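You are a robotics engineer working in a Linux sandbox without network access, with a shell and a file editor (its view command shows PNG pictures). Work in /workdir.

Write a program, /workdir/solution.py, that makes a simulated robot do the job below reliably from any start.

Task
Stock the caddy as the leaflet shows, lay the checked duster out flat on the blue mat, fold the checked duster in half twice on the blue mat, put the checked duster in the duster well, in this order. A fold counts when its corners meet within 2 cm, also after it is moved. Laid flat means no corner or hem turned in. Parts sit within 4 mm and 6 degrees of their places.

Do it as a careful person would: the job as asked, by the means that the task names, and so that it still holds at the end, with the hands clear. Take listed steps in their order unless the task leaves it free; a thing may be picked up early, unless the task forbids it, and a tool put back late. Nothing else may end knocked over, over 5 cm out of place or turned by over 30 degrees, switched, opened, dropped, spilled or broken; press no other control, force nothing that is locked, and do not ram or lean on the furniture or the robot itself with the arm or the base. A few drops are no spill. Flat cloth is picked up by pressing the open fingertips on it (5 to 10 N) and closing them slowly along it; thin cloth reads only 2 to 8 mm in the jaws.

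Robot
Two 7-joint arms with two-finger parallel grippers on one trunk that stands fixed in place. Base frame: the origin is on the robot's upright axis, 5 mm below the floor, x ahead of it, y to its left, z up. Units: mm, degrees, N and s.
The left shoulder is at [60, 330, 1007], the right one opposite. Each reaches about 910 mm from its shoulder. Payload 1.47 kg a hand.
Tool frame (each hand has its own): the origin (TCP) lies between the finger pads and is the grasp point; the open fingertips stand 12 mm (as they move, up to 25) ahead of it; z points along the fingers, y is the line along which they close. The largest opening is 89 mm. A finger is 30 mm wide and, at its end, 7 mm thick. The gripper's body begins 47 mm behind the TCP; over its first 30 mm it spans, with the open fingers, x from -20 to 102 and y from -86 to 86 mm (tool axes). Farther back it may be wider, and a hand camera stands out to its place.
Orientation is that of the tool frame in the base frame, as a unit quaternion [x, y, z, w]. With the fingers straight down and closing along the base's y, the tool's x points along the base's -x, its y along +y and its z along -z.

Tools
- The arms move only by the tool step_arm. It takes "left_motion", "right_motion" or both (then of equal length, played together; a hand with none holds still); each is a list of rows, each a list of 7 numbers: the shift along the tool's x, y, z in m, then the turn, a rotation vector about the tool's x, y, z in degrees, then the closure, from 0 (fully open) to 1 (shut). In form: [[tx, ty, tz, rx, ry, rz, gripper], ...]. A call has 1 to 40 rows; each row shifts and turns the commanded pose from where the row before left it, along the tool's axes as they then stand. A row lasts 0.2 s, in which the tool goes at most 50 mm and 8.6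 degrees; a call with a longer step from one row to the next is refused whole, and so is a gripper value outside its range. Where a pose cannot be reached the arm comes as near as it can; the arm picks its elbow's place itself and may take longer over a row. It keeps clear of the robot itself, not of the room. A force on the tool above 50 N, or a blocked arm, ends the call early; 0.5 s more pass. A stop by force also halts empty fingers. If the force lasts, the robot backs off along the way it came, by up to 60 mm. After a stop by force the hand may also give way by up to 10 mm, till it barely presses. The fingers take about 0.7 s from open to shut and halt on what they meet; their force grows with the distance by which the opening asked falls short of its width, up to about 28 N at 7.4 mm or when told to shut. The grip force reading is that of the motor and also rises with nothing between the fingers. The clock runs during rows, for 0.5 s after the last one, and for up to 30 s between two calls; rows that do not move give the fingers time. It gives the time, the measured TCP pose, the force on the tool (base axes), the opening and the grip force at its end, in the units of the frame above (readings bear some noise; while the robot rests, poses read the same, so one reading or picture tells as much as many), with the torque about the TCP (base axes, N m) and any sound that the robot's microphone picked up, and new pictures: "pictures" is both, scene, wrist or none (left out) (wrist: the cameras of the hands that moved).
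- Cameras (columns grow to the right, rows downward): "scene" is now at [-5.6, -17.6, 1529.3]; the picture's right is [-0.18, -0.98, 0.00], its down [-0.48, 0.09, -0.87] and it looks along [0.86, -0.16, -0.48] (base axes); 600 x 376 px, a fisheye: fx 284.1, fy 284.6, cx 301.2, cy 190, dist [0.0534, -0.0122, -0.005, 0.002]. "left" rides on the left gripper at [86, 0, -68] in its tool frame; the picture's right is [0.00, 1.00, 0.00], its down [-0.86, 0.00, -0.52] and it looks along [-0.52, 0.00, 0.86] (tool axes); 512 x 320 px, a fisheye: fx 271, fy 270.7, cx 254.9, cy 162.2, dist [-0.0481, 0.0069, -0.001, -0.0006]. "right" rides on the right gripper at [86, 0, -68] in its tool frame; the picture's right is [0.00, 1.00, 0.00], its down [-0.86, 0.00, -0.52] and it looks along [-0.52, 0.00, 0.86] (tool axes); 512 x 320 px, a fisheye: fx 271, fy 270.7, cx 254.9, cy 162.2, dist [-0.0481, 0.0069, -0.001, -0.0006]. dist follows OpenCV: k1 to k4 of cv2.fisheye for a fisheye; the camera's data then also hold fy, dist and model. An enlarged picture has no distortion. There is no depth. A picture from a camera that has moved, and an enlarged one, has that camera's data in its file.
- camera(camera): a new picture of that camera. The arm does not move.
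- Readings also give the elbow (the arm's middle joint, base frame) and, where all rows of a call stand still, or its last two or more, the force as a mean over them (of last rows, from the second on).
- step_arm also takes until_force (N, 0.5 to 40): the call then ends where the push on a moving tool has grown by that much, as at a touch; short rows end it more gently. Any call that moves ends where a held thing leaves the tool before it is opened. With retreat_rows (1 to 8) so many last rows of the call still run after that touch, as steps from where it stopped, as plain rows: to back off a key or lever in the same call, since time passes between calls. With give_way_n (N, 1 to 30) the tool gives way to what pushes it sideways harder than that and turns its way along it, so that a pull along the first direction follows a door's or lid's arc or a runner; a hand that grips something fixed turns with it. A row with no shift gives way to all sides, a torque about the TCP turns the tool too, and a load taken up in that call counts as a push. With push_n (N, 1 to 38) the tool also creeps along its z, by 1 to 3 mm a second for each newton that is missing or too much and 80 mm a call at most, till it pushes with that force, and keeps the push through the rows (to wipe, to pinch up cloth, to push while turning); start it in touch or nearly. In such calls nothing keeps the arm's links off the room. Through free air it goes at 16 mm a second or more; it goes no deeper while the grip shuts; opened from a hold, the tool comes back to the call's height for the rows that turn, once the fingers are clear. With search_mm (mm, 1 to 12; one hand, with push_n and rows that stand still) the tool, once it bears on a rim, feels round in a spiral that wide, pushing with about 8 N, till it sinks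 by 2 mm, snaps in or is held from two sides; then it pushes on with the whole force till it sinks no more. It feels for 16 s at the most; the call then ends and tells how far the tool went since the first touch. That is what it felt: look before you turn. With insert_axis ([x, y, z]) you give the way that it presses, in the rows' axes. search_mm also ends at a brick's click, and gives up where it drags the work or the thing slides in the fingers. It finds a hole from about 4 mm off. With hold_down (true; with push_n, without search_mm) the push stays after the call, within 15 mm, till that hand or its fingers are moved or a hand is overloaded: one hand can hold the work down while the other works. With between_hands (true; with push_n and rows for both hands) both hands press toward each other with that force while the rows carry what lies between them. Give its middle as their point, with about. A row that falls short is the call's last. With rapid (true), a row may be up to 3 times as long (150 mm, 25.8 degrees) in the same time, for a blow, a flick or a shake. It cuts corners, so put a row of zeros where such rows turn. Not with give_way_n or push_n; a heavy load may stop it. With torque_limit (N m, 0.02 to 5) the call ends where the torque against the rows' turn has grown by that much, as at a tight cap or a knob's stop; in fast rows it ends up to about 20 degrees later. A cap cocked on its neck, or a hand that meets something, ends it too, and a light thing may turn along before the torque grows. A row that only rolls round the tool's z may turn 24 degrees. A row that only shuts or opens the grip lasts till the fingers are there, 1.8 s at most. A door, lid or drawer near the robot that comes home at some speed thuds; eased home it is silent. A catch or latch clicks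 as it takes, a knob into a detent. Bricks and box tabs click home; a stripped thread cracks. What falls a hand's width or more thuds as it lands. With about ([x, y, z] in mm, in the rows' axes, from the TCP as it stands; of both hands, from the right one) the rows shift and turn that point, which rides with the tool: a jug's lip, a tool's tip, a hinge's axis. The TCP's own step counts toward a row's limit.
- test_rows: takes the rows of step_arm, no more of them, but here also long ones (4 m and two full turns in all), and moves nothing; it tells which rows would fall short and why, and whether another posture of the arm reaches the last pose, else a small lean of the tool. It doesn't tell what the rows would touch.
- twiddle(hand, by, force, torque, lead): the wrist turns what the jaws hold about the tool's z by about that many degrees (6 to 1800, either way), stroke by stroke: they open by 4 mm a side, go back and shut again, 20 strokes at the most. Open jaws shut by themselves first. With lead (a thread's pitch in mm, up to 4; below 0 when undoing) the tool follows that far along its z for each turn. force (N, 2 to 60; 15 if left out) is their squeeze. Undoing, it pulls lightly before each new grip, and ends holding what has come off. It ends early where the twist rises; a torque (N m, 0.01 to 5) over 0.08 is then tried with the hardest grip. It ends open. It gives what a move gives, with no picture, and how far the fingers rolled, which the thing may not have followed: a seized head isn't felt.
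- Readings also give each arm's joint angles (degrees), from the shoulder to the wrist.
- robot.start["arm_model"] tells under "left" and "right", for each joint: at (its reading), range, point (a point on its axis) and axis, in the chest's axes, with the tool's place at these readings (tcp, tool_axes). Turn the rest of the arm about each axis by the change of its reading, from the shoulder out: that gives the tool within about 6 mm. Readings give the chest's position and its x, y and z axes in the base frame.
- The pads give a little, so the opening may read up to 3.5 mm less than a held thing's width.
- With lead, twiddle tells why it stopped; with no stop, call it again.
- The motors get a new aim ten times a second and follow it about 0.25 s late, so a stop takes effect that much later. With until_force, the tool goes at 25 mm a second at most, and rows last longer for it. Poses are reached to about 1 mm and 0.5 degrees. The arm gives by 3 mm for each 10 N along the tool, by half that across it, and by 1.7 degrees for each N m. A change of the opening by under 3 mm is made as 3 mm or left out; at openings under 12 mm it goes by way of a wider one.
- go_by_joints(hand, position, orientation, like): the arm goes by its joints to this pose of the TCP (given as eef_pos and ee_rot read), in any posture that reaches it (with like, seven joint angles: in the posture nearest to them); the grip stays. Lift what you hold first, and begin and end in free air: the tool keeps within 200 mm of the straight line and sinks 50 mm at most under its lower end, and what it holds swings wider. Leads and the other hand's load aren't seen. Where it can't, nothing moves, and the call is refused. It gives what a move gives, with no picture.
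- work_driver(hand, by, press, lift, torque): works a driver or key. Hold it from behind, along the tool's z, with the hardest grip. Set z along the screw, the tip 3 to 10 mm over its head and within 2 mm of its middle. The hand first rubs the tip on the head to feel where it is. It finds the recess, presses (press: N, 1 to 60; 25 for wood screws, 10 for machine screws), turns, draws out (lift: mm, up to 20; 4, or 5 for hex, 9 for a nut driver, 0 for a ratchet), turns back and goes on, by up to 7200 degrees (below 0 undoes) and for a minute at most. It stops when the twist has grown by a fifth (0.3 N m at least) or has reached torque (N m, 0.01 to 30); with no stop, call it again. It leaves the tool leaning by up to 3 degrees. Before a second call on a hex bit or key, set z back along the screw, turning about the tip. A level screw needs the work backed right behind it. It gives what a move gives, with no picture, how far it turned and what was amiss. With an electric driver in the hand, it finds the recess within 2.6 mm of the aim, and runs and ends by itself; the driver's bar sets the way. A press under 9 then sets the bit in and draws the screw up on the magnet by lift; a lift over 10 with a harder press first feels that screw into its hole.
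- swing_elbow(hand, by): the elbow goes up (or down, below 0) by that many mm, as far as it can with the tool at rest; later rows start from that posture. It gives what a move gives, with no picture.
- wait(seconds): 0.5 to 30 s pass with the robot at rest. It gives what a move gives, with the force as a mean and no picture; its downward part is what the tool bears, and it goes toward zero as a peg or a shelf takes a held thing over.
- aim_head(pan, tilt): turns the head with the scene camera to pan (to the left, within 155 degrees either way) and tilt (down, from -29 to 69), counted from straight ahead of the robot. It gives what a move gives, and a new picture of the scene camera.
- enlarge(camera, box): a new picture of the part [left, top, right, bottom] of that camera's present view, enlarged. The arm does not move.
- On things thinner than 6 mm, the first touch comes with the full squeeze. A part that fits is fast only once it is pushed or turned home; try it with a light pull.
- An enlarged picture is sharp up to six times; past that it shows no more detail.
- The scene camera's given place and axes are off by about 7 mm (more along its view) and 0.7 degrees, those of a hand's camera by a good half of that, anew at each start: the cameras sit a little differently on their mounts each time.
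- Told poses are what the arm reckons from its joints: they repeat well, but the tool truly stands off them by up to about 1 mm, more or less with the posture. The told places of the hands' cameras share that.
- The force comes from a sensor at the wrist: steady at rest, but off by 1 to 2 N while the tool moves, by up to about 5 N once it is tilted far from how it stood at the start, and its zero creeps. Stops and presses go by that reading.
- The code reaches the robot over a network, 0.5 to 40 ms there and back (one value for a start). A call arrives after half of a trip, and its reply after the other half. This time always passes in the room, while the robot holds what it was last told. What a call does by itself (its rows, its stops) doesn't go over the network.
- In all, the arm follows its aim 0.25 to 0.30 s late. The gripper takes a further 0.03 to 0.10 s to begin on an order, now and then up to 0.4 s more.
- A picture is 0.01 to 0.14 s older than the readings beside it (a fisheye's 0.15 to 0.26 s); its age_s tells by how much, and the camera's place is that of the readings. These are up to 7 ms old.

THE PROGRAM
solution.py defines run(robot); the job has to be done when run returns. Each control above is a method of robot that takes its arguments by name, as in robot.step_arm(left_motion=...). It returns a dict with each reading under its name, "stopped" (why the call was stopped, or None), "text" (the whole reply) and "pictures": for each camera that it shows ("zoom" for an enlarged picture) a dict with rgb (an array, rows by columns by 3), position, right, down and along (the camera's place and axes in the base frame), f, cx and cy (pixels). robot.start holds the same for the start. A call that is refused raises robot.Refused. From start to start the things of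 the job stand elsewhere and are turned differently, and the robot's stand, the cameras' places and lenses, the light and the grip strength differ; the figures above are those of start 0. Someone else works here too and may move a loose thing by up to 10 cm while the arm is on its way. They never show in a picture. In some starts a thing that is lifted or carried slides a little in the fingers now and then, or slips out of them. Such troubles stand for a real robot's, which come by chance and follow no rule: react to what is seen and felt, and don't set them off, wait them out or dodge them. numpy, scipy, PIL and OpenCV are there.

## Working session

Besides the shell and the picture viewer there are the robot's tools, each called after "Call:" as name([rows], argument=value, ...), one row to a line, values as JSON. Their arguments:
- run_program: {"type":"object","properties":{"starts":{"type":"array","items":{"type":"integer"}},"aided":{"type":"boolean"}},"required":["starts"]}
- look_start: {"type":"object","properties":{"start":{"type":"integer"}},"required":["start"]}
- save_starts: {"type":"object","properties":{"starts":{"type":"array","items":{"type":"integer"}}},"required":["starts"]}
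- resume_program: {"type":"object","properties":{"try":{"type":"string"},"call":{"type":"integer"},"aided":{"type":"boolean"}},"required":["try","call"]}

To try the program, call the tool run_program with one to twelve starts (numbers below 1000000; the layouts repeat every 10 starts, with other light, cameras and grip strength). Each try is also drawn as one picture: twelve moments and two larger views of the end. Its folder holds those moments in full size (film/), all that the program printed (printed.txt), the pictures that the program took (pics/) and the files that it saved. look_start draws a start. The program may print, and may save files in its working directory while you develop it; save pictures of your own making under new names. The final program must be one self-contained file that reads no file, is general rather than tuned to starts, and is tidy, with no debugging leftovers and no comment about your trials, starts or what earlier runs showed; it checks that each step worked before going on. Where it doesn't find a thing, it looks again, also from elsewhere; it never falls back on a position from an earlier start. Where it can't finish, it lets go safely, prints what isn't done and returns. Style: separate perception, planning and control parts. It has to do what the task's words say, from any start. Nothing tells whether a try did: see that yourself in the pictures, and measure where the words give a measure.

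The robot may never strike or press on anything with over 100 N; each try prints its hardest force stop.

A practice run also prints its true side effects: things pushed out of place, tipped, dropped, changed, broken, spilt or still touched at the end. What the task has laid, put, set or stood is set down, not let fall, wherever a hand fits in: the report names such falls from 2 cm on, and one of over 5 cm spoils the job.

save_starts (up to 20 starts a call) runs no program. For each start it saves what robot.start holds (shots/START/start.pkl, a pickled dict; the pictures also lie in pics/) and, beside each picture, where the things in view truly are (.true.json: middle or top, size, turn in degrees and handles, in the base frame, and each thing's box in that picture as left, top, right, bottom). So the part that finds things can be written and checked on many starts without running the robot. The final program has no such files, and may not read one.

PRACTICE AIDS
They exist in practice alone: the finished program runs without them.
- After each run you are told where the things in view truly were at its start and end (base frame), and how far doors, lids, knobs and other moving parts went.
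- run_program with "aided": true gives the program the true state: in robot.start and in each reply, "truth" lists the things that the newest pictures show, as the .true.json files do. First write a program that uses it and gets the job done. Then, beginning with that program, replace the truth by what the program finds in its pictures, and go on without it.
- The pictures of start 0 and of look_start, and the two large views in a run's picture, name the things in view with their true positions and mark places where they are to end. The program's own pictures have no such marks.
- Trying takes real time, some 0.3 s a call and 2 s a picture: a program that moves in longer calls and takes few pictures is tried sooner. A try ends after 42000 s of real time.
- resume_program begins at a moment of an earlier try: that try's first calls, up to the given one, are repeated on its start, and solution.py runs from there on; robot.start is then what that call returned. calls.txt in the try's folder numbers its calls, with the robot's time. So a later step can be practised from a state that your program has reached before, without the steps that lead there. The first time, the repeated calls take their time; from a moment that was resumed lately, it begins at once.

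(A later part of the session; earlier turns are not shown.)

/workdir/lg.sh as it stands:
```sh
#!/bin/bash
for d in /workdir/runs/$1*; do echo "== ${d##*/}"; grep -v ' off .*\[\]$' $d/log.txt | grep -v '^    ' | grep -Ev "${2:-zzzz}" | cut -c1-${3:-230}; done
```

Call:
run_program(starts=[20,21,23,24,25,26,27,29], aided=true)

```text
start 20: the program ran to its end; ended at 521 s after 239 calls; force stops 0; side effects: none; picture: runs/035_start20/film.png
truly, at the start (base frame, mm): chalk carton middle [568.0, 447.0, 799.0], turned -89.0 degrees; chalk carton middle [570.0, 359.0, 799.0], turned -89.0 degrees; chalk carton middle [572.0, 271.0, 799.0], turned -89.0 degrees; chalk carton middle [574.0, 183.0, 799.0], turned -89.0 degrees; board rubber middle [586.0, -2.0, 774.0], turned 9.0 degrees; chalk holder middle [730.0, 17.0, 808.0], turned -89.0 degrees; checked duster middle [722.0, -270.0, 763.0], its own corners [[715.0, -217.0, 746.0], [643.0, -245.0, 762.0], [757.0, -409.0, 746.0], [777.0, -230.0, 748.0]], 25% lying open; blue mat top [723.0, -258.0, 745.0], turned -89.0 degrees; duster well top [747.0, 172.0, 761.0], turned -89.0 degrees; caddy kit board middle [698.0, 242.0, 763.0], turned -89.0 degrees; blackboard caddy middle [746.0, 243.0, 774.0], turned -89.0 degrees
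truly, at the end (base frame, mm): chalk carton middle [568.0, 447.0, 799.0], turned -89.0 degrees; chalk carton middle [570.0, 359.0, 799.0], turned -89.0 degrees; chalk carton middle [572.0, 271.0, 799.0], turned -89.0 degrees; chalk carton middle [574.0, 183.0, 799.0], turned -89.0 degrees; board rubber middle [586.0, -2.0, 774.0], turned 9.0 degrees; chalk holder middle [729.0, 16.0, 808.0], turned -84.0 degrees; checked duster middle [731.0, -196.0, 747.0], its own corners [[720.0, -86.0, 747.0], [796.0, -334.0, 765.0], [604.0, -337.0, 746.0], [625.0, -41.0, 746.0]], 68% lying open; blue mat top [723.0, -258.0, 745.0], turned -89.0 degrees; duster well top [747.0, 172.0, 761.0], turned -89.0 degrees; blackboard caddy middle [746.0, 243.0, 774.0], turned -89.0 degrees; caddy kit board middle [698.0, 242.0, 763.0], turned -89.0 degrees
EXC Trouble('the second fold went wrong')

start 21: the program ran to its end; ended at 1328 s after 625 calls; force stops 0; side effects: none; picture: runs/035_start21/film.png
truly, at the start (base frame, mm): chalk carton middle [597.0, 462.0, 785.0], turned -95.0 degrees; chalk carton middle [589.0, 375.0, 785.0], turned -95.0 degrees; chalk carton middle [581.0, 287.0, 785.0], turned -95.0 degrees; chalk carton middle [573.0, 200.0, 785.0], turned -95.0 degrees; board rubber middle [565.0, 11.0, 761.0], turned 162.0 degrees; chalk holder middle [710.0, 16.0, 795.0], turned -95.0 degrees; checked duster middle [660.0, -279.0, 747.0], its own corners [[650.0, -219.0, 733.0], [578.0, -249.0, 738.0], [689.0, -395.0, 733.0], [711.0, -234.0, 734.0]], 30% lying open; blue mat top [672.0, -255.0, 732.0], turned -95.0 degrees; duster well top [744.0, 169.0, 748.0], turned -95.0 degrees; caddy kit board middle [703.0, 244.0, 749.0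], turned -95.0 degrees; blackboard caddy middle [750.0, 240.0, 760.0], turned -95.0 degrees
truly, at the end (base frame, mm): chalk carton middle [597.0, 463.0, 785.0], turned -95.0 degrees; chalk carton middle [588.0, 375.0, 785.0], turned -96.0 degrees; chalk carton middle [580.0, 288.0, 785.0], turned -95.0 degrees; chalk carton middle [571.0, 200.0, 785.0], turned -95.0 degrees; board rubber middle [563.0, 12.0, 761.0], turned 162.0 degrees; chalk holder middle [705.0, 20.0, 795.0], turned -87.0 degrees; checked duster middle [677.0, -205.0, 736.0], its own corners [[541.0, -323.0, 744.0], [571.0, -68.0, 736.0], [759.0, -78.0, 747.0], [734.0, -319.0, 762.0]], 73% lying open; blue mat top [672.0, -255.0, 732.0], turned -95.0 degrees; duster well top [742.0, 169.0, 748.0], turned -95.0 degrees; caddy kit board middle [701.0, 244.0, 749.0], turned -96.0 degrees; blackboard caddy middle [749.0, 239.0, 760.0], turned -95.0 degrees
EXC Trouble('the second fold went wrong')

start 23: the program ran to its end; ended at 712 s after 454 calls; force stops 2, the hardest at 56 N; side effects: none; picture: runs/035_start23/film.png
truly, at the start (base frame, mm): chalk carton middle [529.0, 475.0, 798.0], turned -88.0 degrees; chalk carton middle [532.0, 387.0, 798.0], turned -88.0 degrees; chalk carton middle [534.0, 299.0, 798.0], turned -88.0 degrees; chalk carton middle [537.0, 211.0, 798.0], turned -88.0 degrees; board rubber middle [542.0, 24.0, 774.0], turned 115.0 degrees; chalk holder middle [695.0, 46.0, 808.0], turned -88.0 degrees; checked duster middle [754.0, -223.0, 763.0], its own corners [[735.0, -167.0, 745.0], [668.0, -229.0, 761.0], [812.0, -297.0, 745.0], [815.0, -184.0, 745.0]], 24% lying open; blue mat top [691.0, -228.0, 745.0], turned -88.0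 degrees; duster well top [711.0, 202.0, 761.0], turned -88.0 degrees; caddy kit board middle [660.0, 271.0, 762.0], turned -88.0 degrees; blackboard caddy middle [708.0, 273.0, 773.0], turned -88.0 degrees
truly, at the end (base frame, mm): chalk carton middle [528.0, 475.0, 798.0], turned -90.0 degrees; chalk carton middle [528.0, 387.0, 798.0], turned -90.0 degrees; chalk carton middle [529.0, 299.0, 798.0], turned -90.0 degrees; chalk carton middle [529.0, 211.0, 798.0], turned -90.0 degrees; board rubber middle [551.0, -3.0, 763.0], turned 93.0 degrees; chalk holder middle [683.0, 42.0, 808.0], turned -98.0 degrees; checked duster middle [664.0, -164.0, 747.0], its own corners [[509.0, -37.0, 745.0], [538.0, -318.0, 745.0], [808.0, -291.0, 755.0], [794.0, -11.0, 749.0]], 96% lying open; blue mat top [691.0, -228.0, 745.0], turned -88.0 degrees; duster well top [702.0, 198.0, 761.0], turned -90.0 degrees; blackboard caddy middle [702.0, 269.0, 773.0], turned -90.0 degrees; caddy kit board middle [653.0, 268.0, 762.0], turned -90.0 degrees
EXC Trouble('the second fold went wrong')

start 24: the program ran to its end; ended at 1219 s after 591 calls; force stops 1, the hardest at 88 N; side effects: none; picture: runs/035_start24/film.png
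truly, at the start (base frame, mm): chalk carton middle [520.0, 564.0, 801.0], turned 79.0 degrees; chalk carton middle [561.0, 451.0, 801.0], turned -90.0 degrees; chalk carton middle [553.0, 174.0, 801.0], turned 165.0 degrees; chalk carton middle [562.0, 275.0, 801.0], turned -90.0 degrees; board rubber middle [626.0, 75.0, 776.0], turned 177.0 degrees; chalk holder middle [716.0, 105.0, 810.0], turned -90.0 degrees; checked duster middle [763.0, -196.0, 764.0], its own corners [[747.0, -144.0, 748.0], [671.0, -176.0, 763.0], [808.0, -312.0, 748.0], [799.0, -149.0, 753.0]], 29% lying open; blue mat top [705.0, -169.0, 747.0], turned -90.0 degrees; duster well top [735.0, 260.0, 763.0], turned -90.0 degrees
truly, at the end (base frame, mm): chalk carton middle [520.0, 564.0, 801.0], turned 79.0 degrees; chalk carton middle [561.0, 451.0, 801.0], turned -90.0 degrees; chalk carton middle [553.0, 174.0, 801.0], turned 165.0 degrees; chalk carton middle [562.0, 275.0, 801.0], turned -90.0 degrees; board rubber middle [629.0, 78.0, 805.0], turned -180.0 degrees; chalk holder middle [717.0, 105.0, 810.0], turned -85.0 degrees; checked duster middle [755.0, -129.0, 757.0], its own corners [[690.0, -161.0, 749.0], [766.0, -167.0, 752.0], [617.0, -134.0, 754.0], [808.0, 14.0, 759.0]], 35% lying open; blue mat top [705.0, -169.0, 747.0], turned -90.0 degrees; duster well top [735.0, 260.0, 763.0], turned -90.0 degrees; caddy kit board middle [687.0, 331.0, 765.0], turned -90.0 degrees; blackboard caddy middle [735.0, 331.0, 776.0], turned -90.0 degrees
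EXC Trouble('the second fold went wrong')

start 25: the program ran to its end; ended at 1469 s after 799 calls; force stops 0; side effects: none; picture: runs/035_start25/film.png
truly, at the start (base frame, mm): chalk carton middle [503.0, 570.0, 793.0], turned -85.0 degrees; chalk carton middle [510.0, 482.0, 793.0], turned -85.0 degrees; chalk carton middle [518.0, 395.0, 793.0], turned -85.0 degrees; chalk carton middle [525.0, 307.0, 793.0], turned -85.0 degrees; board rubber middle [534.0, 188.0, 768.0], turned 5.0 degrees; chalk holder middle [691.0, 150.0, 802.0], turned -85.0 degrees; checked duster middle [763.0, -131.0, 754.0], its own corners [[708.0, -100.0, 740.0], [682.0, -174.0, 755.0], [863.0, -171.0, 740.0], [773.0, -61.0, 740.0]], 29% lying open; blue mat top [700.0, -124.0, 739.0], turned -85.0 degrees; duster well top [698.0, 306.0, 755.0], turned -85.0 degrees; caddy kit board middle [645.0, 373.0, 757.0], turned -85.0 degrees; blackboard caddy middle [693.0, 377.0, 768.0], turned -85.0 degrees
truly, at the end (base frame, mm): chalk carton middle [503.0, 570.0, 793.0], turned -86.0 degrees; chalk carton middle [510.0, 482.0, 793.0], turned -86.0 degrees; chalk carton middle [517.0, 395.0, 793.0], turned -86.0 degrees; chalk carton middle [524.0, 307.0, 793.0], turned -85.0 degrees; board rubber middle [533.0, 188.0, 768.0], turned 4.0 degrees; chalk holder middle [690.0, 150.0, 802.0], turned -77.0 degrees; checked duster middle [669.0, -47.0, 743.0], its own corners [[545.0, -199.0, 740.0], [805.0, -151.0, 749.0], [802.0, 90.0, 750.0], [518.0, 79.0, 753.0]], 93% lying open; blue mat top [700.0, -124.0, 739.0], turned -85.0 degrees; duster well top [698.0, 305.0, 755.0], turned -86.0 degrees; blackboard caddy middle [692.0, 376.0, 768.0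], turned -86.0 degrees; caddy kit board middle [644.0, 372.0, 757.0], turned -86.0 degrees
EXC Trouble('the second fold went wrong')

start 26: the program ran to its end; ended at 268 s after 183 calls; force stops 0; side effects: none; picture: runs/035_start26/film.png
truly, at the start (base frame, mm): chalk carton middle [547.0, 401.0, 787.0], turned -88.0 degrees; chalk carton middle [550.0, 313.0, 787.0], turned -88.0 degrees; chalk carton middle [553.0, 225.0, 787.0], turned -88.0 degrees; chalk carton middle [556.0, 137.0, 787.0], turned -88.0 degrees; board rubber middle [547.0, 33.0, 762.0], turned -35.0 degrees; chalk holder middle [715.0, -28.0, 796.0], turned -88.0 degrees; checked duster middle [699.0, -289.0, 749.0], its own corners [[682.0, -230.0, 734.0], [615.0, -273.0, 743.0], [727.0, -416.0, 734.0], [758.0, -246.0, 736.0]], 30% lying open; blue mat top [711.0, -302.0, 733.0], turned -88.0 degrees; duster well top [730.0, 128.0, 749.0], turned -88.0 degrees; caddy kit board middle [679.0, 197.0, 751.0], turned -88.0 degrees; blackboard caddy middle [727.0, 199.0, 762.0], turned -88.0 degrees
truly, at the end (base frame, mm): chalk carton middle [547.0, 401.0, 787.0], turned -88.0 degrees; chalk carton middle [550.0, 313.0, 787.0], turned -88.0 degrees; chalk carton middle [553.0, 225.0, 787.0], turned -88.0 degrees; chalk carton middle [556.0, 137.0, 787.0], turned -88.0 degrees; board rubber middle [547.0, 34.0, 762.0], turned -34.0 degrees; chalk holder middle [714.0, -29.0, 796.0], turned -79.0 degrees; checked duster middle [767.0, -281.0, 744.0], its own corners [[678.0, -320.0, 736.0], [824.0, -366.0, 789.0], [648.0, -303.0, 747.0], [800.0, -113.0, 746.0]], 42% lying open; blue mat top [711.0, -302.0, 733.0], turned -88.0 degrees; duster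 well top [730.0, 128.0, 749.0], turned -88.0 degrees; blackboard caddy middle [727.0, 199.0, 762.0], turned -88.0 degrees; caddy kit board middle [679.0, 197.0, 751.0], turned -88.0 degrees
EXC Trouble('the second fold went wrong')

start 27: the program ran to its end; ended at 419 s after 220 calls; force stops 0; side effects: chalk cloth on the floor; picture: runs/035_start27/film.png
truly, at the start (base frame, mm): chalk carton middle [525.0, 593.0, 785.0], turned -86.0 degrees; chalk carton middle [531.0, 505.0, 785.0], turned -86.0 degrees; chalk carton middle [538.0, 418.0, 785.0], turned -86.0 degrees; chalk carton middle [557.0, 206.0, 785.0], turned 16.0 degrees; board rubber middle [623.0, 126.0, 758.0], turned 132.0 degrees; chalk holder middle [710.0, 172.0, 795.0], turned -86.0 degrees; checked duster middle [705.0, -111.0, 749.0], its own corners [[679.0, -59.0, 733.0], [618.0, -80.0, 740.0], [744.0, -180.0, 733.0], [738.0, -51.0, 739.0]], 26% lying open; blue mat top [719.0, -102.0, 732.0], turned -86.0 degrees; duster well top [719.0, 328.0, 748.0], turned -86.0 degrees; caddy kit board middle [665.0, 395.0, 749.0], turned -86.0 degrees
truly, at the end (base frame, mm): chalk carton middle [524.0, 594.0, 785.0], turned -85.0 degrees; chalk carton middle [531.0, 507.0, 785.0], turned -85.0 degrees; chalk carton middle [538.0, 419.0, 785.0], turned -85.0 degrees; chalk carton middle [558.0, 208.0, 785.0], turned 16.0 degrees; board rubber middle [680.0, 88.0, 750.0], turned 174.0 degrees; chalk holder middle [711.0, 174.0, 795.0], turned -85.0 degrees; checked duster middle [809.0, -361.0, 4.0], its own corners [[710.0, -299.0, -7.0], [812.0, -342.0, 4.0], [752.0, -404.0, 1.0], [885.0, -302.0, -4.0]], 23% lying open; blue mat top [719.0, -102.0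, 732.0], turned -86.0 degrees; duster well top [719.0, 330.0, 748.0], turned -86.0 degrees; blackboard caddy middle [713.0, 400.0, 760.0], turned -86.0 degrees; caddy kit board middle [665.0, 397.0, 749.0], turned -86.0 degrees
EXC Trouble('the second fold went wrong')

start 29: the program ran to its end; ended at 1105 s after 588 calls; force stops 0; side effects: none; picture: runs/035_start29/film.png
truly, at the start (base frame, mm): chalk carton middle [485.0, 726.0, 747.0], turned 35.0 degrees; chalk carton middle [528.0, 544.0, 789.0], turned -86.0 degrees; chalk carton middle [535.0, 456.0, 789.0], turned -86.0 degrees; chalk carton middle [541.0, 368.0, 789.0], turned -86.0 degrees; board rubber middle [581.0, 165.0, 762.0], turned 116.0 degrees; chalk holder middle [707.0, 210.0, 798.0], turned -86.0 degrees; checked duster middle [790.0, -103.0, 752.0], its own corners [[773.0, -45.0, 736.0], [697.0, -81.0, 742.0], [850.0, -187.0, 736.0], [838.0, -42.0, 736.0]], 30% lying open; blue mat top [714.0, -64.0, 735.0], turned -86.0 degrees; duster well top [715.0, 366.0, 751.0], turned -86.0 degrees
truly, at the end (base frame, mm): chalk carton middle [485.0, 726.0, 747.0], turned 35.0 degrees; chalk carton middle [528.0, 544.0, 789.0], turned -86.0 degrees; chalk carton middle [535.0, 456.0, 789.0], turned -86.0 degrees; chalk carton middle [541.0, 368.0, 789.0], turned -86.0 degrees; board rubber middle [581.0, 165.0, 762.0], turned 116.0 degrees; chalk holder middle [707.0, 210.0, 798.0], turned -86.0 degrees; checked duster middle [699.0, -40.0, 739.0], its own corners [[547.0, 80.0, 746.0], [572.0, -189.0, 739.0], [838.0, -161.0, 765.0], [819.0, 98.0, 744.0]], 94% lying open; blue mat top [714.0, -64.0, 735.0], turned -86.0 degrees; duster well top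 [715.0, 366.0, 751.0], turned -86.0 degrees; blackboard caddy middle [710.0, 437.0, 764.0], turned -86.0 degrees; caddy kit board middle [662.0, 434.0, 753.0], turned -86.0 degrees
EXC Trouble('the second fold went wrong')
```

```bash
cd /workdir; ./lg.sh 035 | grep -E '==|RESULT|TROUBLE|FLAT|Error' | cut -c1-130 | sed 's/<run_path>.Trouble://'
```

```text
== 035_start20
c53 t105 TROUBLE  the duster has been moved
c59 t119 TROUBLE  the duster has been moved
c65 t132 TROUBLE  the duster has been moved
c71 t146 TROUBLE  the duster has been moved
c77 t160 TROUBLE  the duster has been moved
c83 t173 TROUBLE  the duster has been moved
c89 t187 TROUBLE  the duster has been moved
c95 t200 TROUBLE  the duster has been moved
c101 t214 TROUBLE  the duster has been moved
c107 t227 TROUBLE  the duster has been moved
c113 t241 TROUBLE  the duster has been moved
c119 t254 TROUBLE  the duster has been moved
c125 t268 TROUBLE  the duster has been moved
c131 t281 TROUBLE  the duster has been moved
c137 t295 TROUBLE  the duster has been moved
c139 t298 TROUBLE the duster does not lie flat
c144 t309 TROUBLE  the duster has been moved
c150 t323 TROUBLE  the duster has been moved
c156 t336 TROUBLE  the duster has been moved
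c162 t350 TROUBLE  the duster has been moved
c168 t364 TROUBLE  the duster has been moved
c174 t377 TROUBLE  the duster has been moved
c180 t390 TROUBLE  the duster has been moved
c186 t404 TROUBLE  the duster has been moved
c192 t418 TROUBLE  the duster has been moved
c198 t431 TROUBLE  the duster has been moved
c204 t445 TROUBLE  the duster has been moved
c210 t458 TROUBLE  the duster has been moved
c216 t472 TROUBLE  the duster has been moved
c222 t485 TROUBLE  the duster has been moved
c228 t499 TROUBLE  the duster has been moved
c234 t513 TROUBLE  the duster has been moved
c236 t516 TROUBLE the duster does not lie flat
== 035_start21
c223 t460 TROUBLE  the hands cannot get there
c365 t779 TROUBLE  a move was stopped in row 29 (left hand): the held thing left the tool; the commanded pose i
c393 t847 TROUBLE the duster does not lie flat
c433 t937 TROUBLE  a move was stopped in row 5 (left hand): the held thing left the tool; the commanded pose is
c586 t1268 TROUBLE  no hem of the duster is within reach
c589 t1271 TROUBLE  no hem of the duster is within reach
c592 t1273 TROUBLE  no hem of the duster is within reach
c595 t1275 TROUBLE  no hem of the duster is within reach
c598 t1278 TROUBLE  no hem of the duster is within reach
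c601 t1280 TROUBLE  no hem of the duster is within reach
c622 t1323 TROUBLE the duster does not lie flat
== 035_start23
c113 t222 TROUBLE  a move was stopped in row 6 (right hand): the force on the tool passed its limit at 56 N (th
c124 t235 TROUBLE  the duster has been moved
c134 t248 TROUBLE  the duster has been moved
c142 t264 TROUBLE  a move was stopped in row 8 (left hand): the force on the tool passed its limit at 51 N (the
c216 t404 TROUBLE  the duster has been moved
c227 t418 TROUBLE  the duster has been moved
c237 t431 TROUBLE  the duster has been moved
c247 t444 TROUBLE  the duster has been moved
c258 t459 TROUBLE  the duster has been moved
c269 t473 TROUBLE  the duster has been moved
c279 t485 TROUBLE  the duster has been moved
c281 t489 TROUBLE the duster does not lie flat
c291 t501 TROUBLE  the duster has been moved
c301 t513 TROUBLE  the duster has been moved
c311 t526 TROUBLE  the duster has been moved
c322 t540 TROUBLE  the duster has been moved
c333 t555 TROUBLE  the duster has been moved
c343 t568 TROUBLE  the duster has been moved
c354 t582 TROUBLE  the duster has been moved
c364 t595 TROUBLE  the duster has been moved
c374 t608 TROUBLE  the duster has been moved
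c385 t622 TROUBLE  the duster has been moved
c396 t637 TROUBLE  the duster has been moved
c406 t649 TROUBLE  the duster has been moved
c417 t664 TROUBLE  the duster has been moved
c427 t676 TROUBLE  the duster has been moved
c437 t689 TROUBLE  the duster has been moved
c448 t704 TROUBLE  the duster has been moved
c450 t707 TROUBLE the duster does not lie flat
== 035_start24
c399 t822 TROUBLE the duster does not lie flat
c494 t1022 TROUBLE  the duster slipped out of the fingers
c526 t1092 TROUBLE  the duster has been moved
c532 t1104 TROUBLE  the duster has been moved
c538 t1115 TROUBLE  the duster has been moved
c544 t1126 TROUBLE  the duster has been moved
c550 t1138 TROUBLE  the duster has been moved
c556 t1151 TROUBLE  the duster has been moved
c562 t1163 TROUBLE  the duster has been moved
c568 t1174 TROUBLE  the duster has been moved
c574 t1186 TROUBLE  the duster has been moved
c580 t1198 TROUBLE  the duster has been moved
c586 t1211 TROUBLE  the duster has been moved
c588 t1214 TROUBLE the duster does not lie flat
== 035_start25
c391 t740 TROUBLE  the duster has been moved
c397 t750 TROUBLE  the duster has been moved
c399 t754 TROUBLE the duster does not lie flat
c404 t762 TROUBLE  the duster has been moved
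c796 t1464 TROUBLE the duster does not lie flat
== 035_start26
c59 t119 TROUBLE  the duster has been moved
c72 t145 TROUBLE  the duster has been moved
c97 t200 TROUBLE  no hem of the duster is within reach
c100 t203 TROUBLE  no hem of the duster is within reach
c103 t205 TROUBLE  no hem of the duster is within reach
c106 t208 TROUBLE  no hem of the duster is within reach
c109 t210 TROUBLE  no hem of the duster is within reach
c112 t212 TROUBLE  no hem of the duster is within reach
c115 t215 TROUBLE  no hem of the duster is within reach
c118 t217 TROUBLE  no hem of the duster is within reach
c121 t220 TROUBLE  no hem of the duster is within reach
c124 t222 TROUBLE  no hem of the duster is within reach
c127 t224 TROUBLE  no hem of the duster is within reach
c130 t227 TROUBLE  no hem of the duster is within reach
c131 t228 TROUBLE the duster does not lie flat
c134 t230 TROUBLE  no hem of the duster is within reach
c137 t232 TROUBLE  no hem of the duster is within reach
c140 t234 TROUBLE  no hem of the duster is within reach
c143 t237 TROUBLE  no hem of the duster is within reach
c146 t239 TROUBLE  no hem of the duster is within reach
c149 t241 TROUBLE  no hem of the duster is within reach
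c152 t244 TROUBLE  no hem of the duster is within reach
c155 t246 TROUBLE  no hem of the duster is within reach
c158 t248 TROUBLE  no hem of the duster is within reach
c161 t251 TROUBLE  no hem of the duster is within reach
c164 t253 TROUBLE  no hem of the duster is within reach
c167 t255 TROUBLE  no hem of the duster is within reach
c170 t258 TROUBLE  no hem of the duster is within reach
c173 t260 TROUBLE  no hem of the duster is within reach
c176 t262 TROUBLE  no hem of the duster is within reach
c179 t265 TROUBLE  no hem of the duster is within reach
c180 t266 TROUBLE the duster does not lie flat
== 035_start27
c36 t68 TROUBLE  the hands cannot get there
c63 t136 TROUBLE  the hands cannot get there
c73 t155 TROUBLE  the right hand fell short of its aim
c80 t171 TROUBLE  the right hand fell short of its aim
c84 t179 TROUBLE  the hands cannot get there
c87 t181 TROUBLE  the hands cannot get there
c93 t191 TROUBLE  the right hand fell short of its aim
c97 t201 TROUBLE  the hands cannot get there
c100 t203 TROUBLE  the hands cannot get there
c106 t213 TROUBLE  the right hand fell short of its aim
c113 t229 TROUBLE  the right hand fell short of its aim
c117 t236 TROUBLE  the hands cannot get there
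c123 t246 TROUBLE  the right hand fell short of its aim
c130 t262 TROUBLE  the right hand fell short of its aim
c134 t270 TROUBLE  the hands cannot get there
c135 t271 TROUBLE the duster does not lie flat
c141 t280 TROUBLE  the right hand fell short of its aim
c148 t296 TROUBLE  the right hand fell short of its aim
c152 t304 TROUBLE  the hands cannot get there
c155 t307 TROUBLE  the hands cannot get there
c161 t316 TROUBLE  the right hand fell short of its aim
c165 t324 TROUBLE  the hands cannot get there
c168 t326 TROUBLE  the hands cannot get there
c174 t336 TROUBLE  the right hand fell short of its aim
c178 t345 TROUBLE  the hands cannot get there
c181 t347 TROUBLE  the hands cannot get there
c187 t357 TROUBLE  the right hand fell short of its aim
c194 t373 TROUBLE  the right hand fell short of its aim
c199 t381 TROUBLE  the hands cannot get there
c205 t390 TROUBLE  the right hand fell short of its aim
c212 t407 TROUBLE  the right hand fell short of its aim
c216 t416 TROUBLE  the hands cannot get there
c217 t417 TROUBLE the duster does not lie flat
== 035_start29
c428 t816 TROUBLE the duster does not lie flat
c511 t968 TROUBLE  the duster has been moved
c517 t979 TROUBLE  the duster has been moved
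c523 t990 TROUBLE  the duster has been moved
c529 t1001 TROUBLE  the duster has been moved
c535 t1011 TROUBLE  the duster has been moved
c541 t1022 TROUBLE  the duster has been moved
c547 t1033 TROUBLE  the duster has been moved
c553 t1044 TROUBLE  the duster has been moved
c559 t1055 TROUBLE  the duster has been moved
c565 t1065 TROUBLE  the duster has been moved
c571 t1076 TROUBLE  the duster has been moved
c577 t1087 TROUBLE  the duster has been moved
c583 t1098 TROUBLE  the duster has been moved
c585 t1101 TROUBLE the duster does not lie flat
```

```bash
cd /workdir && ls && wc -l src/* exp/*
```

```text
__pycache__
build.sh
exp
lg.sh
lib.py
mksite.py
mont.py
ortho.py
pics
runs
shots
show.py
solution.py
src
start0
tmp
    66 src/dev.py
    85 src/explib.py
   185 src/p1_base.py
   161 src/p2_models.py
   262 src/p3_see.py
   172 src/p4_parts.py
   143 src/p5_cloth.py
   138 src/p6_plan.py
   103 src/p75_clothplan.py
   171 src/p8_control.py
    66 src/p90_site.py
   271 src/p94_duster.py
    54 exp/cl.py
    60 exp/cl2.py
    33 exp/cl3.py
     8 exp/cq.py
     6 exp/e1.py
    27 exp/e2.py
    26 exp/e3.py
    44 exp/e4.py
    10 exp/e5.py
    41 exp/e6.py
    23 exp/e7.py
    21 exp/e8.py
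    25 exp/e9.py
    27 exp/g1.py
    12 exp/i1.py
    18 exp/i2.py
    35 exp/mini.py
    37 exp/r1.py
     3 exp/s1.py
     9 exp/s2.py
  2342 total
```

```bash
cd /workdir && cat src/p1_base.py src/p2_models.py
```

```text
"""Stock a blackboard caddy, then spread, fold and stow the checked duster.

Lengths are in mm and angles in degrees, in the robot's base frame unless said otherwise.
The file has five parts: models of the things, perception, planning, control and the job.
"""
import contextlib
import functools
import itertools
from dataclasses import dataclass

import cv2
import numpy as np
from scipy import ndimage
from scipy.spatial.transform import Rotation

# ======================================================================================
# Geometry and models of the things
# ======================================================================================

UP = np.array([0.0, 0.0, 1.0])
HANDS = ("left", "right")


class Trouble(Exception):
    """A step did not work out as planned."""


def vec(*values):
    return np.array(values, float)


def norm(v):
    return np.linalg.norm(v, axis=-1)


def unit(v):
    v = np.asarray(v, float)
    return v / np.maximum(norm(v), 1e-9)[..., None]


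def wrap(angle, period=360.0):
    return (angle + period / 2) % period - period / 2


def heading(v):
    return float(np.degrees(np.arctan2(v[1], v[0])))


def toward(angle):
    """The level unit vector with this heading."""
    return vec(np.cos(np.radians(angle)), np.sin(np.radians(angle)), 0)


def at_height(point, z):
    return vec(point[0], point[1], z)


def turn(rotvec):
    return cv2.Rodrigues(np.radians(np.asarray(rotvec, float)))[0]


def turn_z(angle):
    return turn([0, 0, angle])


def angle_between(a, b):
    """The angle between two rotation matrices."""
    return float(np.degrees(np.arccos(np.clip((np.trace(a.T @ b) - 1) / 2, -1, 1))))


class Pose:
    """A rigid frame: origin p and axes R (columns). Calling it maps points out of the frame."""

    def __init__(self, p=(0, 0, 0), R=None):
        self.p = np.array(p, float)
        self.R = np.eye(3) if R is None else np.array(R, float)

    def __call__(self, points):
        return np.asarray(points, float) @ self.R.T + self.p

    def __mul__(self, other):
        return Pose(self(other.p), self.R @ other.R)

    def local(self, points):
        return (np.asarray(points, float) - self.p) @ self.R

    def inverse(self):
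        return Pose(-self.p @ self.R, self.R.T)

    def shifted(self, shift):
        return Pose(self.p + shift, self.R)

    def nudged(self, change):
        """This frame after a shift and a turn (six numbers) along its own axes."""
        return self * Pose(change[:3], turn(change[3:]))

    def slid(self, change):
        """This frame after a shift along the base's axes and a turn about the vertical."""
        return Pose(self.p + change[:3], turn_z(change[3]) @ self.R)

    @property
    def yaw(self):
        return heading(self.R[:, 0])


@dataclass
class Box:
    pose: Pose
    size: np.ndarray
    kind: str = ""

    @staticmethod
    def spanning(xs, ys, zs, kind=""):
        span = np.array([xs, ys, zs], float)
        return Box(Pose(span.mean(1)), np.ptp(span, axis=1), kind)

    def placed(self, frame):
        return Box(frame * self.pose, self.size, self.kind)

    def corners(self):
        return self.pose(np.array(list(itertools.product((-0.5, 0.5), repeat=3))) * self.size)

    def distance(self, points):
        """Signed distance of points from the surface, negative inside."""
        out = np.abs(self.pose.local(points)) - self.size / 2
        return norm(np.maximum(out, 0)) + np.minimum(out.max(-1), 0)

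    def hit(self, origin, rays):
        """How far each ray runs before it enters the box; infinite where it misses."""
        start, way = self.pose.local(origin), rays @ self.pose.R
        way = np.where(np.abs(way) < 1e-9, 1e-9, way)
        a, b = (-self.size / 2 - start) / way, (self.size / 2 - start) / way
        enter, leave = np.minimum(a, b).max(-1), np.maximum(a, b).min(-1)
        return np.where((enter < leave) & (enter > 0), enter, np.inf)

    def edge_points(self, spacing):
        """Points along the twelve edges, and the edges' directions there."""
        points, directions = [], []
        for axis in range(3):
            count = max(1, int(self.size[axis] / spacing))
            for signs in itertools.product((-0.5, 0.5), repeat=2):
                row = np.tile(np.insert(signs, axis, 0.0), (count, 1))
                row[:, axis] = (np.arange(count) + 1) / (count + 1) - 0.5
                points.append(row * self.size)
                directions.append(np.tile(self.pose.R[:, axis], (count, 1)))
        return self.pose(np.vstack(points)), np.vstack(directions)


@dataclass
class Rim:
    """A level rectangle that shows as an edge: its inside (sign 1) or outside (-1) has the mark."""
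    centre: tuple
    size: tuple
    mark: str
    sign: int = 1
    leeway: float = 0.03
    sides: tuple = ((0, -1), (1, -1), (1, 1), (0, 1))

    def points(self):
        """Points along the sides, and the outward directions there."""
        points, outward = [], []
        for axis, side in self.sides:
            length = self.size[1 - axis]
            row = np.zeros((int(1.5 * np.sqrt(length)), 3))
            row[:, axis] = side * self.size[axis] / 2
            row[:, 1 - axis] = np.linspace(-1, 1, len(row)) * (length / 2 - 5)
            points.append(row + self.centre)
            outward.append(np.tile(side * np.eye(3)[axis], (len(row), 1)))
        return np.vstack(points), np.vstack(outward)


@dataclass
class Model:
    """A thing that lies level: its boxes, how much each of their colours tells, and its rims."""
    boxes: list
    weights: dict
    rims: list


def walls(centre, inner, thickness, height, kind):
    """The four walls round a rectangular pocket."""
    (x, y), a, b, t = centre, inner[0] / 2, inner[1] / 2, thickness
    return ([Box.spanning((x + s * a, x + s * (a + t)), (y - b - t, y + b + t), (0, height), kind) for s in (-1, 1)]
            + [Box.spanning((x - a, x + a), (y + s * b, y + s * (b + t)), (0, height), kind) for s in (-1, 1)])


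# Colours after white balance: hue, its spread, least and most saturation.
COLOURS = {
    "green": (150, 48, 0.10, 1.2),
    "mat": (215, 32, 0.28, 1.2),
    "blue": (208, 24, 0.35, 1.2),
    "pink": (335, 22, 0.22, 0.72),
    "yellow": (54, 14, 0.55, 1.2),
    "white": (0, 360, -1.0, 0.20),
    "red": (2, 20, 0.58, 1.2),
    "wood": (28, 18, 0.28, 0.80),
    "duster": (35, 40, 0.30, 1.2),
}
MOUNT_DEVIATION = (5, 5, 5, 0.6, 0.6, 0.6)

# The caddy's frame lies in the middle of the duster well's floor, x away from the robot, y to the sockets.
SOCKETS = {"blue": (76, 214.5), "pink": (24, 214.5), "yellow": (-28, 214.5), "white": (-80, 214.5)}
TRAY, BORE = (43, 138), (-68, 137)
WELL_SIZE, WELL_HEIGHT, SOCKET_HEIGHT, TRAY_HEIGHT, BORE_HEIGHT = 212, 29.6, 23.3, 12, 30
BOARD_LEVEL, TABLE_LEVEL = -5, -16
CADDY = [Box.spanning((-111, 111), (-111, 253), (BOARD_LEVEL, 0), "green"),
         Box(Pose([*BORE, BORE_HEIGHT / 2]), vec(35.5, 35.5, BORE_HEIGHT), "green"),
         *walls((0, 0), (WELL_SIZE, WELL_SIZE), 5, WELL_HEIGHT, "green"),
         *walls(TRAY, (112, 38), 3.5, TRAY_HEIGHT, "green"),
         *(wall for colour, at in SOCKETS.items() for wall in walls(at, (26.2, 60.2), 3.6, SOCKET_HEIGHT, colour))]
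CADDY_RIMS = [Rim((0, 0, WELL_HEIGHT), (222, 222), "green"), Rim((*BORE, BORE_HEIGHT), (35.5, 35.5), "bright"),
              *(Rim((*at, SOCKET_HEIGHT), size, "bright", sign) for at in SOCKETS.values()
                for size, sign in (((33.4, 67.4), 1), ((26.2, 60.2), -1)))]
MAT_SIZE = vec(380, 480)
CADDY_MODEL = Model(CADDY, {"green": 1, "blue": 2, "pink": 2, "yellow": 2}, CADDY_RIMS)
# The mat's far end is left out, because the leaflet may stand on it.
MAT_MODEL = Model([Box.spanning((-190, 100), (-240, 240), (-0.1, 0), "mat"), Box.spanning((100, 125), (-260, 260), (-0.1, 0))],
                  {"mat": 1}, [Rim((0, 0, 0), MAT_SIZE, "mat", leeway=0, sides=Rim.sides[:3])])
# The board under the caddy, with the chalk holder's stand and the cleats that the cartons come between.
BOARD = Box.spanning((-218, 122), (-179, 321), (TABLE_LEVEL, BOARD_LEVEL))
STAND = Box.spanning((-37, -1), (-173, -137), (BOARD_LEVEL, 19))
CLEATS = [Box(Pose([x, y, -1]), vec(7, 34, 8)) for x in (-189, -156) for y in (14, 102, 190, 278)]


@dataclass
class Part:
    """A box-shaped part. Its frame lies in its middle with z up; mark is its dark label or felt."""
    name: str
    colour: str
    size: np.ndarray
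    place: tuple
    mouth: float
    mark: Box = None
    rounding: float = 0.0
    seat_turns = (0, 180)

    def box(self, pose):
        return Box(pose, self.size)

    def seat(self, caddy, yaw=0):
        return caddy * Pose([*self.place, self.size[2] / 2], turn_z(yaw))

    def contour(self, pose, eye):
        """Points and directions of the edges that face the eye."""
        box = Box(pose, self.size - self.rounding)
        points, directions = box.edge_points(4)
        seen = box.hit(eye, unit(points - eye)) > norm(points - eye) - 0.3
        return points[seen], directions[seen]

    def skin(self, pose, eye):
        """Points on the faces that turn to the eye, in the part's frame, weighted by their apparent area."""
        points, weights = [], []
        for axis, side in itertools.product(range(3), (-1, 1)):
            spans = [np.linspace(3 - s / 2, s / 2 - 3, int(s / 4)) for s in self.size]
            spans[axis] = [side * self.size[axis] / 2]
            face = np.array(list(itertools.product(*spans)))
            points.append(face)
            weights.append(side * unit(pose.local(eye) - face)[:, axis])
        points, weights = np.vstack(points), np.concatenate(weights)
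        return points[weights > 0.12], weights[weights > 0.12]

    def lookalikes(self, pose):
        """The poses in which the part fills the same space."""
        turns = Rotation.create_group("O").as_matrix().round()
        return [pose * Pose(R=R) for R in turns if np.allclose(np.abs(R) @ self.size, self.size)]


class Rod(Part):
    """The chalk holder: a round red body with a white stick of chalk at its upper end."""
    seat_turns = tuple(range(0, 360, 15))
    profile = ((-52, 27, 38, 38.1, 52), (8, 8, 6.2, 4.9, 4.9))

    def contour(self, pose, eye):
        axis = pose.R[:, 2]
        side = unit(np.cross(axis, pose.p - eye))
        away = np.cross(side, axis) * np.sign(axis @ (eye - pose.p))
        heights = np.r_[np.arange(-48, 36, 4.0), 43, 46, 49]
        radii = np.interp(heights, *self.profile)
        points = [pose.p + np.outer(heights, axis) + s * np.outer(radii, side) for s in (-1, 1)]
        directions = [np.tile(axis, (2 * len(heights), 1))]
        arc = np.radians(np.linspace(-55, 55, 7))
        for height, radius in ((51.5, 4.6), (-51.5, -7.7)):
            points.append(pose.p + height * axis + radius * (np.outer(np.cos(arc), away) + np.outer(np.sin(arc), side)))
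            directions.append(np.outer(np.cos(arc), side) - np.outer(np.sin(arc), away))
        return np.vstack(points), np.vstack(directions)

    def skin(self, pose, eye):
        facing = heading(pose.local(eye))
        points = [8 * toward(facing + a) + z * UP for a in (-35, 0, 35) for z in range(-48, 30, 4)]
        return np.array(points), np.ones(len(points))

    def lookalikes(self, pose):
        return [pose]


CARTON_LABEL = Box.spanning((-13, 13), (-23, 23), (12, 35))
# In the order of the leaflet's steps; within a step the farther place comes first.
PARTS = [*(Part(f"{colour} carton", colour, vec(24, 58, 85), at, SOCKET_HEIGHT, CARTON_LABEL)
           for colour, at in SOCKETS.items()),
         Part("board rubber", "wood", vec(110, 36, 36), TRAY, TRAY_HEIGHT,
              Box.spanning((-56, 56), (-19, 19), (-19, -7)), rounding=1.0),
         Rod("chalk holder", "red", vec(16, 16, 104), BORE, BORE_HEIGHT)]

# The side of the square duster as it lies loosely spread.
DUSTER_SIZE = 285.0
MAX_OPENING = 89.0
CAMERA_PLACE = vec(86, 0, -68)


def leaflet_boxes(foot):
    """The room that the leaflet may take in the mat's frame, leaning back from x = foot."""
    return [Box.spanning((foot + (z - 15) / 2, 450), (-260, 330), (0, z)) for z in range(15, 271, 15)]


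def fingertip_lead(opening):
    """How far the fingertips stand ahead of the TCP."""
    return float(np.interp(opening, (0, 25, 45, 70, 89), (25, 24.5, 22.5, 18, 12)))


def hand_boxes(opening):
    """A hand's shape in its tool frame: the two fingers first, the camera last."""
    tip, gap = fingertip_lead(opening), opening / 2
    boxes = [Box.spanning((-15, 15), (s * gap, s * (gap + 11)), (tip - 38, tip)) for s in (-1, 1)]
    for s in (-1, 1):
        boxes += [Box.spanning((-14, 14), (s * (gap - 2), s * (gap + 19)), (tip - 50, tip - 38)),
                  Box.spanning((-12, 12), (s * (gap - 10), s * (gap + 33)), (tip - 64, tip - 50)),
                  Box.spanning((-8, 8), (0, s * (gap + 44)), (tip - 95, tip - 64))]
    return boxes + [Box.spanning((-23, 23), (-50, 50), (-90, -45)), Box.spanning((-38, 38), (-48, 48), (-250, -90)),
                    Box.spanning((-56, -30), (-18, 18), (-117, -75)), Box.spanning((66, 107), (-18, 18), (-97, -57))]


@functools.lru_cache(maxsize=None)
def hand_points(opening):
    """Points all over a hand's surface in its tool frame, with some room round all but the fingers."""
    points = []
    for k, box in enumerate(hand_boxes(opening)):
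        size, spacing = (box.size, 5) if k < 2 else (box.size + 6, 10)
        grid = np.array(list(itertools.product(*(np.linspace(-1, 1, int(s / spacing) + 2) for s in size))))
        points.append(box.pose(grid[np.abs(grid).max(1) == 1] * size / 2))
    return np.vstack(points)


# A nearly shut hand as balls (x, y, z, radius) in its tool frame.
HAND_BALLS = np.array([(0, 0, 5, 24), (0, -25, -45, 32), (0, 25, -45, 32), (0, 0, -90, 48), (0, 0, -140, 48),
                       (0, 0, -195, 48), (0, 0, -247, 52), (-43, 0, -96, 26), (86, 0, -77, 28)], float)
ARM_RADIUS = 52.0
```

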